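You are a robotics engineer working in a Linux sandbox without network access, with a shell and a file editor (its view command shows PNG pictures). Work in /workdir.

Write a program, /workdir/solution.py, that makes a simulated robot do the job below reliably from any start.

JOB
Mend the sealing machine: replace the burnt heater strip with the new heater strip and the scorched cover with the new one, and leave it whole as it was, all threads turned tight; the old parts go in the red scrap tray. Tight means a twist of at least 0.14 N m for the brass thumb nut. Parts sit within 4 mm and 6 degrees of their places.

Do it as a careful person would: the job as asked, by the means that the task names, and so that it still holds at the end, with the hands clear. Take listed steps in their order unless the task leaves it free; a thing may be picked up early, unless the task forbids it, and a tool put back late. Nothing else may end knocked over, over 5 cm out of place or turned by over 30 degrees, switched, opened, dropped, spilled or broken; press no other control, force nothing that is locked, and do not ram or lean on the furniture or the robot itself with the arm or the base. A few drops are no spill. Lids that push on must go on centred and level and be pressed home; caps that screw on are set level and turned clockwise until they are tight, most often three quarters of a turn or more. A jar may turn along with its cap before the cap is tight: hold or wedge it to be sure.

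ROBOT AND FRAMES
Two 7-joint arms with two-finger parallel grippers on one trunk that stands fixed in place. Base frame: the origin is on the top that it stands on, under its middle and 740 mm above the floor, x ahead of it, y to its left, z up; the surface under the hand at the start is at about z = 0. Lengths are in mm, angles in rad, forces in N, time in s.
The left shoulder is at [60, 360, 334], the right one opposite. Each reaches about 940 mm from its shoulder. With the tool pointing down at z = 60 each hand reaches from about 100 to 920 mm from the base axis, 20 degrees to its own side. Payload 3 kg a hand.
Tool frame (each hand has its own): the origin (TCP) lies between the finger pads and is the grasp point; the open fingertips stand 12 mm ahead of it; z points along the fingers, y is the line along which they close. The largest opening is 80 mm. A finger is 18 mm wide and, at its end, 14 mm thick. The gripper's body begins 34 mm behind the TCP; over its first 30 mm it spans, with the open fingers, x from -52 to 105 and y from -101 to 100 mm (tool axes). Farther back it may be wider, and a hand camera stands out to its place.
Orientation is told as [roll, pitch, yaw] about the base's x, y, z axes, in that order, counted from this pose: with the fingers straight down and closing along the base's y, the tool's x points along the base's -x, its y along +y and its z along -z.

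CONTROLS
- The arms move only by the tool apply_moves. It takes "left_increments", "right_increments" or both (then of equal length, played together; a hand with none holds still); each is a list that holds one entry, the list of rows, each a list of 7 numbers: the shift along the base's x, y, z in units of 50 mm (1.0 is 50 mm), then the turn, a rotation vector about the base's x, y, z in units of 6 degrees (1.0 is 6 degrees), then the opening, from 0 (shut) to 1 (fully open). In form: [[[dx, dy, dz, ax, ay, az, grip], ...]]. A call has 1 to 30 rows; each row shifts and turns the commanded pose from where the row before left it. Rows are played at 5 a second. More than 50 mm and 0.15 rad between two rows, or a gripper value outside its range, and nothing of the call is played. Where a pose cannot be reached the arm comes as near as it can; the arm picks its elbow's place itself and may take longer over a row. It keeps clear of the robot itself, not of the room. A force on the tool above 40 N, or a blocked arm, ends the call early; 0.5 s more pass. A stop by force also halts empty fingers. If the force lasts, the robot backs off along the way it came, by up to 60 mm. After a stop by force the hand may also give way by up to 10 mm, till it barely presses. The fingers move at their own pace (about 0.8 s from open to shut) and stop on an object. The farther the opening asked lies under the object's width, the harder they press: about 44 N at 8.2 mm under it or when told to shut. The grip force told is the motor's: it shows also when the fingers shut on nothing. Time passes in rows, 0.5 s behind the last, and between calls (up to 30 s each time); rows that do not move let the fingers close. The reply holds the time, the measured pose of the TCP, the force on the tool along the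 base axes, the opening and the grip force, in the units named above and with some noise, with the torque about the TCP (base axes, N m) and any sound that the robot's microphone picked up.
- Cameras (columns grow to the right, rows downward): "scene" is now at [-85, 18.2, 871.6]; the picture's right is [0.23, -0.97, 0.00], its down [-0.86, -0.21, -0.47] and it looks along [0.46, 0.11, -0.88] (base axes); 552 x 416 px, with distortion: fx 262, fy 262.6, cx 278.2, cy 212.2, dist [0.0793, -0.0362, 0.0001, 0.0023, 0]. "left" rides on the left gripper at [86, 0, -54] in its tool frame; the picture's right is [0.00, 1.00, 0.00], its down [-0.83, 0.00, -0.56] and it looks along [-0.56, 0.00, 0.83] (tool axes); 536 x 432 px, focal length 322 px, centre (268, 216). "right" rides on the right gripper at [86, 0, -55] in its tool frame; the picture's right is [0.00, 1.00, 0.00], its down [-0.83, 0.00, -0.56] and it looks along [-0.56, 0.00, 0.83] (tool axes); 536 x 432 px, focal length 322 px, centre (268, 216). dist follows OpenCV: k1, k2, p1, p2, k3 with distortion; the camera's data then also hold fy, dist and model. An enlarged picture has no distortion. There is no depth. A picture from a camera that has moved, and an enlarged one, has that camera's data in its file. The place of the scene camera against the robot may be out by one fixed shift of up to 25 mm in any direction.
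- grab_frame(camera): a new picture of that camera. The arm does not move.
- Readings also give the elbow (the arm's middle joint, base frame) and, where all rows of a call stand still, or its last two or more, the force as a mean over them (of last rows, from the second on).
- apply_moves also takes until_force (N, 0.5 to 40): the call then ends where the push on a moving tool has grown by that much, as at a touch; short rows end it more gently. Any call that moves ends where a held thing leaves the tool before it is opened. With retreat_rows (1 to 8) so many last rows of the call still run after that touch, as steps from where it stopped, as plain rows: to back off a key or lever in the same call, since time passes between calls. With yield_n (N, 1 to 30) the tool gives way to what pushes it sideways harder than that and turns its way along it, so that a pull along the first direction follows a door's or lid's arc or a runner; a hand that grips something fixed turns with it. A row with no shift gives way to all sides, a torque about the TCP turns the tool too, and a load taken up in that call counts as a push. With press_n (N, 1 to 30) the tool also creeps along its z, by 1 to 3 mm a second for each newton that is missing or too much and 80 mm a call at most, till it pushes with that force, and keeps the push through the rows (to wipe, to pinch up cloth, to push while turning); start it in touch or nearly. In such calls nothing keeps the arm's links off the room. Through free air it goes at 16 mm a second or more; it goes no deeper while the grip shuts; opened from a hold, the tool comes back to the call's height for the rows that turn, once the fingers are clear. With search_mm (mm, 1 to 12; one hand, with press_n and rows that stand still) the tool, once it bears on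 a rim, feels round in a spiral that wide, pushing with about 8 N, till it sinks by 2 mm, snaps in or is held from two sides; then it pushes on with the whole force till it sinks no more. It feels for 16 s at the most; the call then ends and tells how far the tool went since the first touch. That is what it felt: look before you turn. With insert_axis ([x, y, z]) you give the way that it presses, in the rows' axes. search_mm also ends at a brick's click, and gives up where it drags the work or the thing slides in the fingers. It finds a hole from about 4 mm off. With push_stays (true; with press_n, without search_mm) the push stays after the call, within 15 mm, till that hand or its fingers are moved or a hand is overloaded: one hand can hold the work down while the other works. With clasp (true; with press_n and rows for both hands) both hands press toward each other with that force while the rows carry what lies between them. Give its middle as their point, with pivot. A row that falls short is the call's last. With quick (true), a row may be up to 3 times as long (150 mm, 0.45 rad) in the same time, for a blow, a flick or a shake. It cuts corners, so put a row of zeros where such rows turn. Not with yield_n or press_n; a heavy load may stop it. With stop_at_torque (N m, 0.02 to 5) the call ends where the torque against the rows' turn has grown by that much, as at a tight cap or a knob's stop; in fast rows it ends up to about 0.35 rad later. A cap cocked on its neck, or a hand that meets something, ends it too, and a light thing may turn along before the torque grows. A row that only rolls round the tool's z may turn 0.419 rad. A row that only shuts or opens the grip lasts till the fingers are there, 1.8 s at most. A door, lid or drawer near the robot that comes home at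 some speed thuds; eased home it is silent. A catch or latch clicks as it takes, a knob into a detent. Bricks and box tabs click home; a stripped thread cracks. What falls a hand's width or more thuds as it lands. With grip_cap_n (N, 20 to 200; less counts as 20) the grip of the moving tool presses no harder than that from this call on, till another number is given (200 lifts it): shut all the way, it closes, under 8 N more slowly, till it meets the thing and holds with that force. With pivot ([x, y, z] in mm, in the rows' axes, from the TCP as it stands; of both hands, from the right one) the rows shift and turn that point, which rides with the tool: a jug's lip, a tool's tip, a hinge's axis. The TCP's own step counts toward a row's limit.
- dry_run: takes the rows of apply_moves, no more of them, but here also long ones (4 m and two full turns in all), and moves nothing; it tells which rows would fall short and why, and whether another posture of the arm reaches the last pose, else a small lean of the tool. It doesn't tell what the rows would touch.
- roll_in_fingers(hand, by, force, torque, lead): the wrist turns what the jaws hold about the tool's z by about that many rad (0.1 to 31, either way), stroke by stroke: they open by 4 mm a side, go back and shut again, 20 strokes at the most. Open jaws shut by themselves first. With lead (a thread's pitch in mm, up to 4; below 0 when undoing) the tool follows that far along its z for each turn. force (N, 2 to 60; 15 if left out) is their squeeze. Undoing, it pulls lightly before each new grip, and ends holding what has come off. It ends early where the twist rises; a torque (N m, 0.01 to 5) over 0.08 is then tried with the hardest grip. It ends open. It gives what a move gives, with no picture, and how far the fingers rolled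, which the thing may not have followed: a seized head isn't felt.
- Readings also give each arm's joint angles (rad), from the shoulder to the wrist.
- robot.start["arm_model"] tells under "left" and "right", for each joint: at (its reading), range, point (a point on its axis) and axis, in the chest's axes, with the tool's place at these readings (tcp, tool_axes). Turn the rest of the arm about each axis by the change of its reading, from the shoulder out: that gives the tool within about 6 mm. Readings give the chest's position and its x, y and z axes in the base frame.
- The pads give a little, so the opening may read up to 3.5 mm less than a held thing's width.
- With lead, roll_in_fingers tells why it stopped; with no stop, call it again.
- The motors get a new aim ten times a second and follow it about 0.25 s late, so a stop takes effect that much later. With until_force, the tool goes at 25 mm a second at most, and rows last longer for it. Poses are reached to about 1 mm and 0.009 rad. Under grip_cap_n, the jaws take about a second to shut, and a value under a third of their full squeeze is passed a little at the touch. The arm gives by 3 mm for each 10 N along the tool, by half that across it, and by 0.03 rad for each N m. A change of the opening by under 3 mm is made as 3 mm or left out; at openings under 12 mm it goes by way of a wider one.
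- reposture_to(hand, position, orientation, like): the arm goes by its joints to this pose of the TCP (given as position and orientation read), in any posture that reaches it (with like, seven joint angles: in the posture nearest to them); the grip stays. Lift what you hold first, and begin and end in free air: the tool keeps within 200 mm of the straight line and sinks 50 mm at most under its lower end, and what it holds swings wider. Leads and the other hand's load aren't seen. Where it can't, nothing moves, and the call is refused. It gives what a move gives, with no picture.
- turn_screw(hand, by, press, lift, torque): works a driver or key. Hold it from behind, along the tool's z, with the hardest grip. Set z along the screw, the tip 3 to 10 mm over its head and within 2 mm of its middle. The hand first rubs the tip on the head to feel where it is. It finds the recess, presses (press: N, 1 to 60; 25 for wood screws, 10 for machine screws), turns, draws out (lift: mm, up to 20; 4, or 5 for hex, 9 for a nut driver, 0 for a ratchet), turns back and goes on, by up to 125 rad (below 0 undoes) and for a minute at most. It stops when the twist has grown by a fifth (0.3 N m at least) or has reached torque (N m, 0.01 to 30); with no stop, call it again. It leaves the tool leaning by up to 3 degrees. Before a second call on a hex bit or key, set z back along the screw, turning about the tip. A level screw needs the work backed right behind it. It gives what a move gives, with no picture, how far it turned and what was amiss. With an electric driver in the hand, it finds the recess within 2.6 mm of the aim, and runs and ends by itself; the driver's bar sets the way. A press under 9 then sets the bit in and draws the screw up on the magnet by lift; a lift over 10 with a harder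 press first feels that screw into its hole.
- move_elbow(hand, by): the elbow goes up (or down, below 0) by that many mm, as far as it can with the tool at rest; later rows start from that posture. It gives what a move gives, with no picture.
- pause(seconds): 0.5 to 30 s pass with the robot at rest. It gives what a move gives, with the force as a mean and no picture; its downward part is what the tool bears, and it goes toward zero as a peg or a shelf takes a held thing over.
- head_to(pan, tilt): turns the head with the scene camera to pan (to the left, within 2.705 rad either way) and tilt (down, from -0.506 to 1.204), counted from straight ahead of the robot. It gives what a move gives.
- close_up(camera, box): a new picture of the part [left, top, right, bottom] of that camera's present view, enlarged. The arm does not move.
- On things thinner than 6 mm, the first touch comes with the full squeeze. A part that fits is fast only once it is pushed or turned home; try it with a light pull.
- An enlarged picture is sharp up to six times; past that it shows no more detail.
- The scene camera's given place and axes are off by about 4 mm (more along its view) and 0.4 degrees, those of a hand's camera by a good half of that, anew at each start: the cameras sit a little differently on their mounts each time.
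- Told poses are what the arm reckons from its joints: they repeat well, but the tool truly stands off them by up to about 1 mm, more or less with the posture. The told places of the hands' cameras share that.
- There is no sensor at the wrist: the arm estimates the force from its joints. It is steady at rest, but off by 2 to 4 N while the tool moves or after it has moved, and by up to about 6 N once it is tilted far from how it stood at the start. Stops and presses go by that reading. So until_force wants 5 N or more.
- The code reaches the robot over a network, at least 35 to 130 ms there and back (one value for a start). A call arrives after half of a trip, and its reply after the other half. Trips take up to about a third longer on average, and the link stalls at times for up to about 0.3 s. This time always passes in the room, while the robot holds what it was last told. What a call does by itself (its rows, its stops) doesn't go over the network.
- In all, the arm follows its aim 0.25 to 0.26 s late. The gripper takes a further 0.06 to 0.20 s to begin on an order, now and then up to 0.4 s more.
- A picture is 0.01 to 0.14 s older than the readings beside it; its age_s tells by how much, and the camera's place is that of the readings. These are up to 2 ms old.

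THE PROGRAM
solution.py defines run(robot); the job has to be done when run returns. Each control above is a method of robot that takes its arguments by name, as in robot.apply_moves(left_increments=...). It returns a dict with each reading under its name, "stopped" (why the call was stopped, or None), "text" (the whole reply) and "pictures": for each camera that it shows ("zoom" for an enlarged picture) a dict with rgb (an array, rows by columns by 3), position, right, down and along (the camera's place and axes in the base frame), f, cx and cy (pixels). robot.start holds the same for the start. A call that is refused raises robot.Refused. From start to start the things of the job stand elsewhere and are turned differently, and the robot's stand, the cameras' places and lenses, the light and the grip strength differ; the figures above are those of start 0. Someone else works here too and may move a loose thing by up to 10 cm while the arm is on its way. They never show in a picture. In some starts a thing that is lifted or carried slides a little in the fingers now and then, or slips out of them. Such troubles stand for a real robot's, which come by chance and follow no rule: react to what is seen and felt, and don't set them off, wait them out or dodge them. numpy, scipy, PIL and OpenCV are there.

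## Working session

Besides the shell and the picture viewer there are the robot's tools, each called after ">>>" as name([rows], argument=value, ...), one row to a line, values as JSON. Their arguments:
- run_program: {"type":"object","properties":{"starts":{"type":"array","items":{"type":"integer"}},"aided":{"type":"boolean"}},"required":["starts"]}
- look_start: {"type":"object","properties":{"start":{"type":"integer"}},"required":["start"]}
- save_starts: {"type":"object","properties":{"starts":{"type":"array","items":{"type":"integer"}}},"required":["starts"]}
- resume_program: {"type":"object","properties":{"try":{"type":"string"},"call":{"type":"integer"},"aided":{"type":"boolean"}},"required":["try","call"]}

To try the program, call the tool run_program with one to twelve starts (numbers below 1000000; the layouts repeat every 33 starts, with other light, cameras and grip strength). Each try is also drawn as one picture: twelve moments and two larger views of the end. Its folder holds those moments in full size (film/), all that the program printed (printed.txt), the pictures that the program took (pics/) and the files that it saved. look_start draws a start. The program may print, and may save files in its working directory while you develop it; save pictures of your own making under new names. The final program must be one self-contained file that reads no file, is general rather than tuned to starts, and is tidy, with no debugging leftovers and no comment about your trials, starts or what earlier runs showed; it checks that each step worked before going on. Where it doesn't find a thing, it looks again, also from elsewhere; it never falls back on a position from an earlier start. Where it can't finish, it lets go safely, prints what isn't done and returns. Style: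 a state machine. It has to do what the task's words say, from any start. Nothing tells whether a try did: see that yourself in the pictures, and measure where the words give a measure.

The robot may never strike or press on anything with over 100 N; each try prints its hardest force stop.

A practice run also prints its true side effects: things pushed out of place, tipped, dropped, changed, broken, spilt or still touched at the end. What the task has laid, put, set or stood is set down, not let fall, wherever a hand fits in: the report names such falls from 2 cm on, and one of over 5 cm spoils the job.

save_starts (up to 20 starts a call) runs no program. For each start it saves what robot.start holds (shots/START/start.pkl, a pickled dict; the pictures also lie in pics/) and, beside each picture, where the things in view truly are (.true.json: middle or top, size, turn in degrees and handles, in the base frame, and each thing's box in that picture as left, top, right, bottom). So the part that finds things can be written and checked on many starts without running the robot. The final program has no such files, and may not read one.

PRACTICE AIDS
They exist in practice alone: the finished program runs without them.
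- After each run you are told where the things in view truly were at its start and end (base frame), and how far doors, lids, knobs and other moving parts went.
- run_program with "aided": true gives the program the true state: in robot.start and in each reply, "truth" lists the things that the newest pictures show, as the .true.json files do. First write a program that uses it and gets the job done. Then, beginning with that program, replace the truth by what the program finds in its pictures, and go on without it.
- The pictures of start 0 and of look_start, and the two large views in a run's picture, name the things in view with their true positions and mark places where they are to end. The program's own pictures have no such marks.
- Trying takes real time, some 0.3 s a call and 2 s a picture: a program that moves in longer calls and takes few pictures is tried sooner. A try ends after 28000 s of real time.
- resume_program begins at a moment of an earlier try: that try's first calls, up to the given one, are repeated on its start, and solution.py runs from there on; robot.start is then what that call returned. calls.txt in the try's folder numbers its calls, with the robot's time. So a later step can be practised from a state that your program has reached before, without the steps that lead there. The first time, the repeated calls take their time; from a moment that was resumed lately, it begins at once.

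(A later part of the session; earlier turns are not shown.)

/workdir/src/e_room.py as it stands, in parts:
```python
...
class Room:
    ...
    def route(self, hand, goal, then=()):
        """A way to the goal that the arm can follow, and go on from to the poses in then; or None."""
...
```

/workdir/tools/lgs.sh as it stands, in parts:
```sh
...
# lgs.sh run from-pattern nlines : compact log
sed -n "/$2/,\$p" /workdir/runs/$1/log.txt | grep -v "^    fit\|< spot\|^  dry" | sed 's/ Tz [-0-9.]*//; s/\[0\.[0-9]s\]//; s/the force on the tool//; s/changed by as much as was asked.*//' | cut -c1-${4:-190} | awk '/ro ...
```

```bash
cd /workdir; cat > tools/lg.sh <<'E'
#!/bin/bash
# lg.sh run first-call last-call [cols] : compact log between two calls
awk -v a=$2 -v b=$3 '/^  #[0-9]+ /{n=substr($1,2)+0} n>=a&&n<=b' /workdir/runs/$1/log.txt | grep -v "^    fit\|< spot\|^  dry" | sed 's/ Tz [-0-9.]*//; s/ *\[[0-9.]*s\]//; s/the force on the tool//; s/changed by as much as was asked.*//; s/^ *//' | cut -c1-${4:-190} | awk '/route.*-> None/{n++; next} {if(n)print "   (" n " None)"; n=0; print}'
E
chmod +x tools/lg.sh; tools/lg.sh 044_start242 453 470 330; echo; echo 251;  tools/lg.sh 044_start251 76 150 300 | grep -v "< route"
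```

```text
#453 967.2 R apply n2 [237.5, 133.4, 109.8] [-18.6 -19.9   0. ] F [0.3, 3.3, 0.8] w 19.3 q [ 1.7 -0.5  1.9]   
   (62 None)
< route right   -> z110 (460.0 -387.5 57.3 | 180.0 -45.1 90.00)
#456 973.6 R apply n29 [435.1, -349.6, 60.6] [-84.5  40.1  -0.2] F [0.4, 0.5, -0.2] w 19.3 q [ 0.8 -1.   0.2]  stopped in row 26 (right hand): the arm was blocked (hand on something outside); the comma 
PRINT left_nut_on: the right hand was stopped on its way.
== STATE regroup call 456 t 973.6
< route left   -> z420 (520.0 440.0 420.0 | 180.0 0.0 180.00)
#458 975.6 L apply n6 [520.0, 439.9, 419.9] [-0.1 -0.1  0.1] F [0.8, -0.2, 0.0] w 79.8 q [ 0.9 -0.9  0.2]   
#459 976.5 L repos n0 [520.0, 439.9, 419.9] [-0.1 -0.1  0.1] F [0.8, -0.1, -0.1] w 79.8 q [ 0.9 -0.9  0.2]   
< route right   -> z350 (400.0 -250.0 350.0 | 180.0 0.0 180.00)
#461 981.1 R apply n19 [399.6, -249.8, 350.6] [ 0.1  0.1 -0.2] F [0.8, 1.6, -1.5] w 19.3 q [ 1.  -0.6  0.7]   
#462 983.1 R repos n0 [399.3, -249.8, 350.2] [ 0.2 -0.1 -0.1] F [-0.4, 2.4, -0.1] w 19.3 q [0.3 0.  0.3]   
== STATE left_nut_on call 462 t 983.1
   (62 None)
< route right   -> z350 (460.0 -387.5 57.3 | 180.0 -45.1 90.00)
#464 988.2 R apply n20 [455.5, -356.9, 103.3] [-77.9  39.1   0. ] F [-0.7, -0.2, -2.8] w 19.3 q [ 0.  -0.2  0.5]  stopped in row 17 (right hand): the arm was blocked (hand on something outside); the comma 
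PRINT left_nut_on: the right hand was stopped on its way.
== STATE regroup call 464 t 988.2
< route left   -> z420 (520.0 440.0 420.0 | 180.0 0.0 180.00)
#466 990.3 L apply n6 [519.8, 440.5, 419.8] [-0.1 -0.1  0.1] F [0.2, -0.4, -0.3] w 79.8 q [ 0.9 -0.9  0.2]   
#467 991.1 L repos n0 [519.8, 440.5, 419.8] [-0.1 -0.1  0.1] F [0.2, -0.4, -0.5] w 79.8 q [ 0.9 -0.9  0.2]   
< route right   -> z350 (400.0 -250.0 350.0 | 180.0 0.0 180.00)
#469 995.6 R apply n18 [398.9, -249.8, 350.3] [-0.1  0.   0. ] F [0.0, 0.5, -0.7] w 19.3 q [0.3 0.  0.3]   
#470 996.4 R repos n0 [400.1, -249.8, 350.3] [-0.1  0.1  0. ] F [-0.6, 0.5, -0.6] w 19.3 q [0.3 0.  0.3]   
== STATE left_nut_on call 470 t 996.4
   (62 None)
< route right   -> z350 (460.0 -387.5 57.3 | 180.0 -45.1 90.00)

251
#78 174.5 L apply n6 [520.0, 439.4, 420.4] [-0.1 -0.3  0. ] F [0.6, 1.5, 1.5] w 80.0 q [ 0.9 -0.9  0.2]   
#79 175.3 L repos n0 [520.0, 439.4, 420.4] [-0.1 -0.3  0. ] F [0.7, 1.4, 1.4] w 80.0 q [ 0.9 -0.9  0.2]   
#81 179.7 R apply n18 [401.0, -249.4, 350.3] [ 0.   0.1 -0.3] F [-1.6, 0.3, -0.2] w 80.0 q [0.3 0.  0.3]   
#82 180.6 R repos n0 [400.4, -249.5, 350.3] [ 0.   0.1 -0.3] F [-1.2, 0.1, -0.6] w 80.0 q [0.3 0.  0.3]   
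== STATE old_cover_out call 82 t 180.6
#84 187.2 R apply n25 [91.8, 88.0, 104.3] [61.  29.8  0.2] F [0.4, 0.1, 0.9] w 54.1 q [0.9 0.5 0.4]   
< hover scorched cover  -> (105.0 0.0 20.0 | 180.0 -30.0 180.00)
#86 188.8 R apply n3 [100.0, 102.0, 46.9] [61.  29.9  0.2] F [0.3, 0.7, 0.8] w 54.1 q [1.  0.4 0.4]   
#88 190.7 R apply n4 [99.9, 101.9, 46.6] [61.5 29.8  0.2] F [-0.7, -0.9, 1.3] w 54.1 q [1.  0.4 0.4]   
#89 192.1 R apply n4 [101.1, 103.4, 47.5] [61.5 29.8  0.2] F [0.3, 0.5, 1.1] w 54.1 q [1.  0.4 0.4]   
#90 196.5 R apply n19 [92.2, 89.6, 19.7] [61.5 29.8  0.2] F [0.8, 0.3, 1.6] w 54.1 q [1.  0.4 0.4] {'until_force': 8.0}  
< close_in scorched cover  -> True
#92 198.7 R apply n2 [92.2, 89.6, 19.7] [61.5 29.8  0.2] F [0.9, 0.4, 1.5] w 0.0 q [1.  0.4 0.4]   
#93 200.1 R apply n2 [92.2, 89.6, 19.7] [61.5 29.8  0.2] F [1.0, 0.2, 1.6] w 53.4 q [1.  0.4 0.4]   
< close_on scorched cover -> False
#94 201.5 R apply n4 [112.3, 126.8, 93.8] [61.5 29.8  0.2] F [0.4, -0.3, -0.5] w 53.4 q [1.  0.5 0.4]   
#96 204.3 R apply n7 [91.9, 87.9, 103.9] [61.5 29.8  0.2] F [1.0, 0.9, -0.1] w 53.4 q [0.9 0.5 0.4]   
< hover scorched cover  -> (105.0 0.0 20.0 | 180.0 -30.0 180.00)
#98 205.9 R apply n3 [99.1, 102.0, 46.4] [61.5 29.9  0.2] F [-0.8, 0.1, 1.1] w 53.4 q [1.  0.4 0.4]   
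#100 207.8 R apply n4 [99.3, 102.3, 47.4] [61.5 29.8  0.2] F [-0.4, -0.5, 1.2] w 53.4 q [1.  0.4 0.4]   
#101 209.2 R apply n4 [100.4, 102.9, 47.1] [61.5 29.8  0.2] F [-0.6, -0.3, 0.3] w 53.4 q [1.  0.4 0.4]   
#102 210.6 R apply n4 [100.2, 103.1, 47.3] [61.3 30.1 -0.3] F [-0.8, 1.0, 1.7] w 53.4 q [1.  0.4 0.4]   
#103 215.0 R apply n19 [92.4, 89.6, 19.7] [61.3 30.1 -0.3] F [0.3, 1.2, 1.2] w 53.4 q [1.  0.4 0.4] {'until_force': 8.0}  
< close_in scorched cover  -> True
#105 217.1 R apply n2 [92.4, 89.6, 19.7] [61.3 30.1 -0.3] F [0.3, 1.2, 1.2] w 0.0 q [1.  0.4 0.4]   
#106 218.7 R apply n2 [92.4, 89.6, 19.7] [61.3 30.1 -0.3] F [0.3, 1.3, 1.2] w 54.4 q [1.  0.4 0.4]   
< close_on scorched cover -> False
#107 220.1 R apply n4 [112.6, 127.4, 93.4] [61.3 30.1 -0.2] F [0.2, 0.0, 0.8] w 54.4 q [1.  0.5 0.4]   
#109 222.9 R apply n7 [92.3, 87.9, 107.3] [65.4 21.4 11.1] F [-0.5, 0.7, 0.5] w 54.4 q [0.8 0.6 0.2]   
< hover scorched cover  -> (105.0 -1.9 22.8 | 169.2 -21.6 -175.99)
#111 224.6 R apply n3 [102.4, 95.4, 51.2] [65.4 21.5 11.1] F [-0.5, 0.5, 0.8] w 54.4 q [0.9 0.5 0.2]   
#113 226.5 R apply n4 [101.1, 92.2, 51.6] [65.4 21.4 11.1] F [-0.3, -1.0, -0.3] w 54.4 q [0.9 0.5 0.2]   
#114 227.9 R apply n4 [103.0, 92.8, 51.3] [65.3 21.8 10.7] F [-1.4, 1.4, -0.3] w 54.4 q [0.9 0.5 0.2]   
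#115 232.3 R apply n19 [93.5, 84.9, 23.2] [65.3 21.8 10.7] F [-0.7, 0.0, 0.7] w 54.4 q [0.9 0.5 0.2] {'until_force': 8.0}  
#117 234.1 R apply n3 [109.7, 98.2, 70.4] [65.3 21.8 10.7] F [-0.8, -0.1, 0.3] w 54.4 q [0.8 0.5 0.2]   
< close_in scorched cover  -> False
#119 237.0 R apply n8 [81.2, 65.8, 108.0] [68.9 37.  12.8] F [0.6, 0.5, 1.3] w 54.4 q [0.8 0.6 0.2]   
< hover scorched cover  -> (80.0 -1.9 23.3 | 167.4 -37.3 -172.27)
#121 238.7 R apply n3 [94.4, 81.6, 47.6] [68.9 37.1 12.8] F [-0.5, 0.8, 0.3] w 54.4 q [0.9 0.5 0.2]   
#123 240.5 R apply n4 [94.5, 81.5, 47.7] [68.9 37.  12.8] F [0.0, 0.6, 0.5] w 54.4 q [0.9 0.5 0.2]   
#124 241.9 R apply n4 [95.9, 80.9, 47.8] [69.1 37.4 12.4] F [-0.8, 0.5, 0.7] w 54.4 q [0.9 0.5 0.2]   
#125 243.3 R apply n4 [96.5, 82.5, 48.4] [69.1 37.4 12.4] F [-1.4, 0.6, 0.5] w 54.4 q [0.9 0.5 0.2]   
#126 247.7 R apply n19 [82.9, 66.7, 23.5] [69.5 37.4 12.9] F [-0.7, 1.0, 0.5] w 54.4 q [0.9 0.5 0.2] {'until_force': 8.0}  
< close_in scorched cover  -> True
#128 249.6 R apply n2 [82.9, 66.7, 23.5] [69.5 37.4 13. ] F [-0.7, 1.0, 0.6] w 40.3 q [0.9 0.5 0.2]   
< close_on scorched cover -> True
#129 254.0 R apply n19 [84.1, 65.6, 45.9] [69.7 37.3 12.5] F [3.2, -2.5, -5.2] w 40.0 q [0.9 0.5 0.2] {'until_force': 12.0}  
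#130 254.8 R apply n2 [82.6, 67.3, 57.1] [69.5 37.3 12.7] F [-1.9, 0.6, 0.6] w 26.2 q [0.9 0.5 0.2]  stopped in row 2 (right hand): the held thing left the tool; the commanded pose is now the 
PRINT old_cover_out: the scorched cover has left the fingers.
== STATE retrieve call 130 t 254.8
#131 256.6 R apply n6 [82.5, 66.8, 107.1] [69.5 37.4 12.8] F [-0.9, 0.6, -0.3] w 0.0 q [0.8 0.6 0.2]   
   (6 None)
#133 261.2 R apply n15 [63.3, -93.6, 259.8] [ 0.3 30.   0.3] F [-2.1, 0.3, -0.3] w 80.0 q [0.8 0.5 0.7]   
   (4 None)
#137 269.2 R apply n26 [-91.8, -224.3, 320.3] [ 0.  14.4  0.1] F [-0.8, -1.1, -0.1] w 80.0 q [1.5 0.5 1.6]   {'right hand out of reach, ': "row 16 (row 16: the arm would meet the robot's body; short by 40.0 mm and 0.017 rad)"}
PRINT retrieve: the right hand was stopped on its way.
== STATE retrieve call 137 t 269.2
#138 270.2 R apply n2 [-91.7, -224.3, 320.3] [ 0.  14.4  0.1] F [-0.8, -1.1, -0.1] w 80.0 q [1.5 0.5 1.6]   
   (6 None)
#140 274.6 R apply n18 [63.9, -92.9, 260.9] [-0.4 30.  -0.2] F [-1.9, -0.6, -0.2] w 80.0 q [ 1.4 -0.2  1.1]   
   (4 None)
#144 281.7 R apply n26 [-92.4, -224.0, 319.4] [-0.2 14.2 -0.2] F [-1.0, 0.0, -0.3] w 80.0 q [1.5 0.5 1.6]   {'right hand out of reach, ': "row 16 (row 16: the arm would meet the robot's body; short by 40.0 mm and 0.017 rad)"}
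PRINT ^^^^^^^^^^^^^^^^^^^^^^^^^^^
File "solution.py", line 955, in travel
raise Setback(f"the {hand.side} hand was stopped on its way")
<run_path>.Setback: the right hand was stopped on its way

During handling of the above exception, another exception occurred:

Traceback (most recent call last):
File "solution.py", line 1960, in run
try: job.work()
~~~~~~~~^^
File "solution.py", line 1853, in work
self.state = getattr(self, self.state)()
~~~~~~~~~~~~~~~~~~~~~~~~~^^
File "solution.py", line 1986, in _r
if _G['fails'] > 1: raise SystemError('gave up seeking')
^^^^^^^^^^^^^^^^^^^^^^^^^^^^^^^^^^^^
SystemError: gave up seeking

END t 281.7 calls 144 cpu 80.889542297
```

View /workdir/pics/m.png

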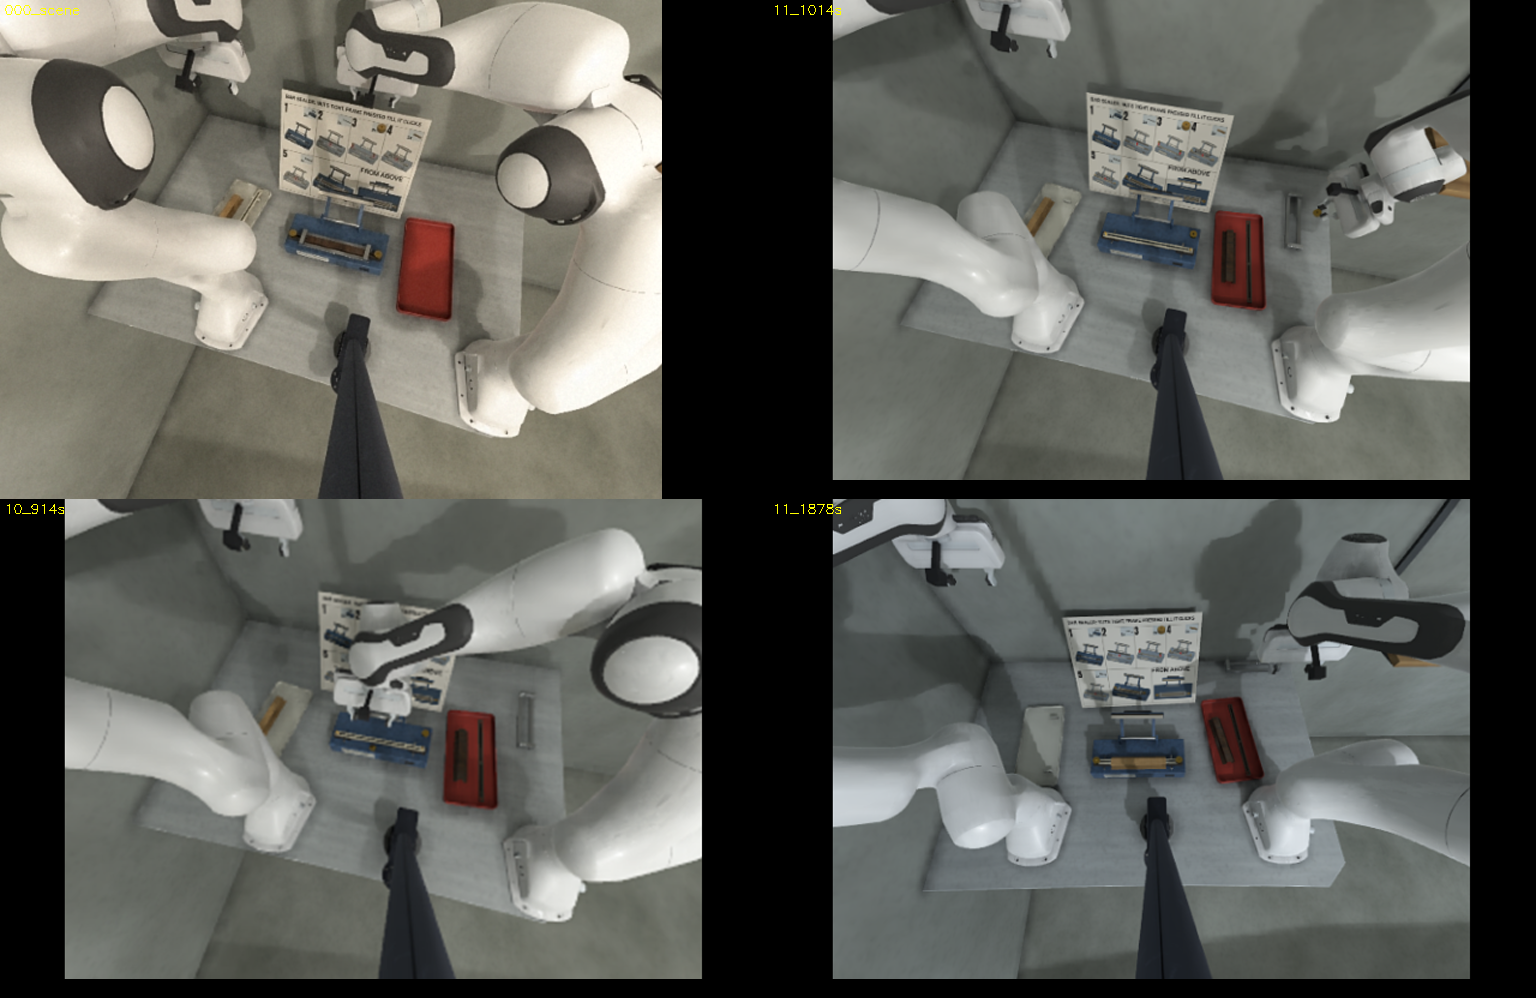

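```bash
cd /workdir; ls; wc -l src/*
```

```text
bak
pics
runs
shots
solution.py
src
start0
tools
  159 src/a_geometry.py
  162 src/b_things.py
  248 src/c_vision.py
  197 src/d_hand.py
  182 src/e_room.py
  200 src/f_looking.py
  279 src/g_handling.py
  429 src/h_job.py
 1856 total
```

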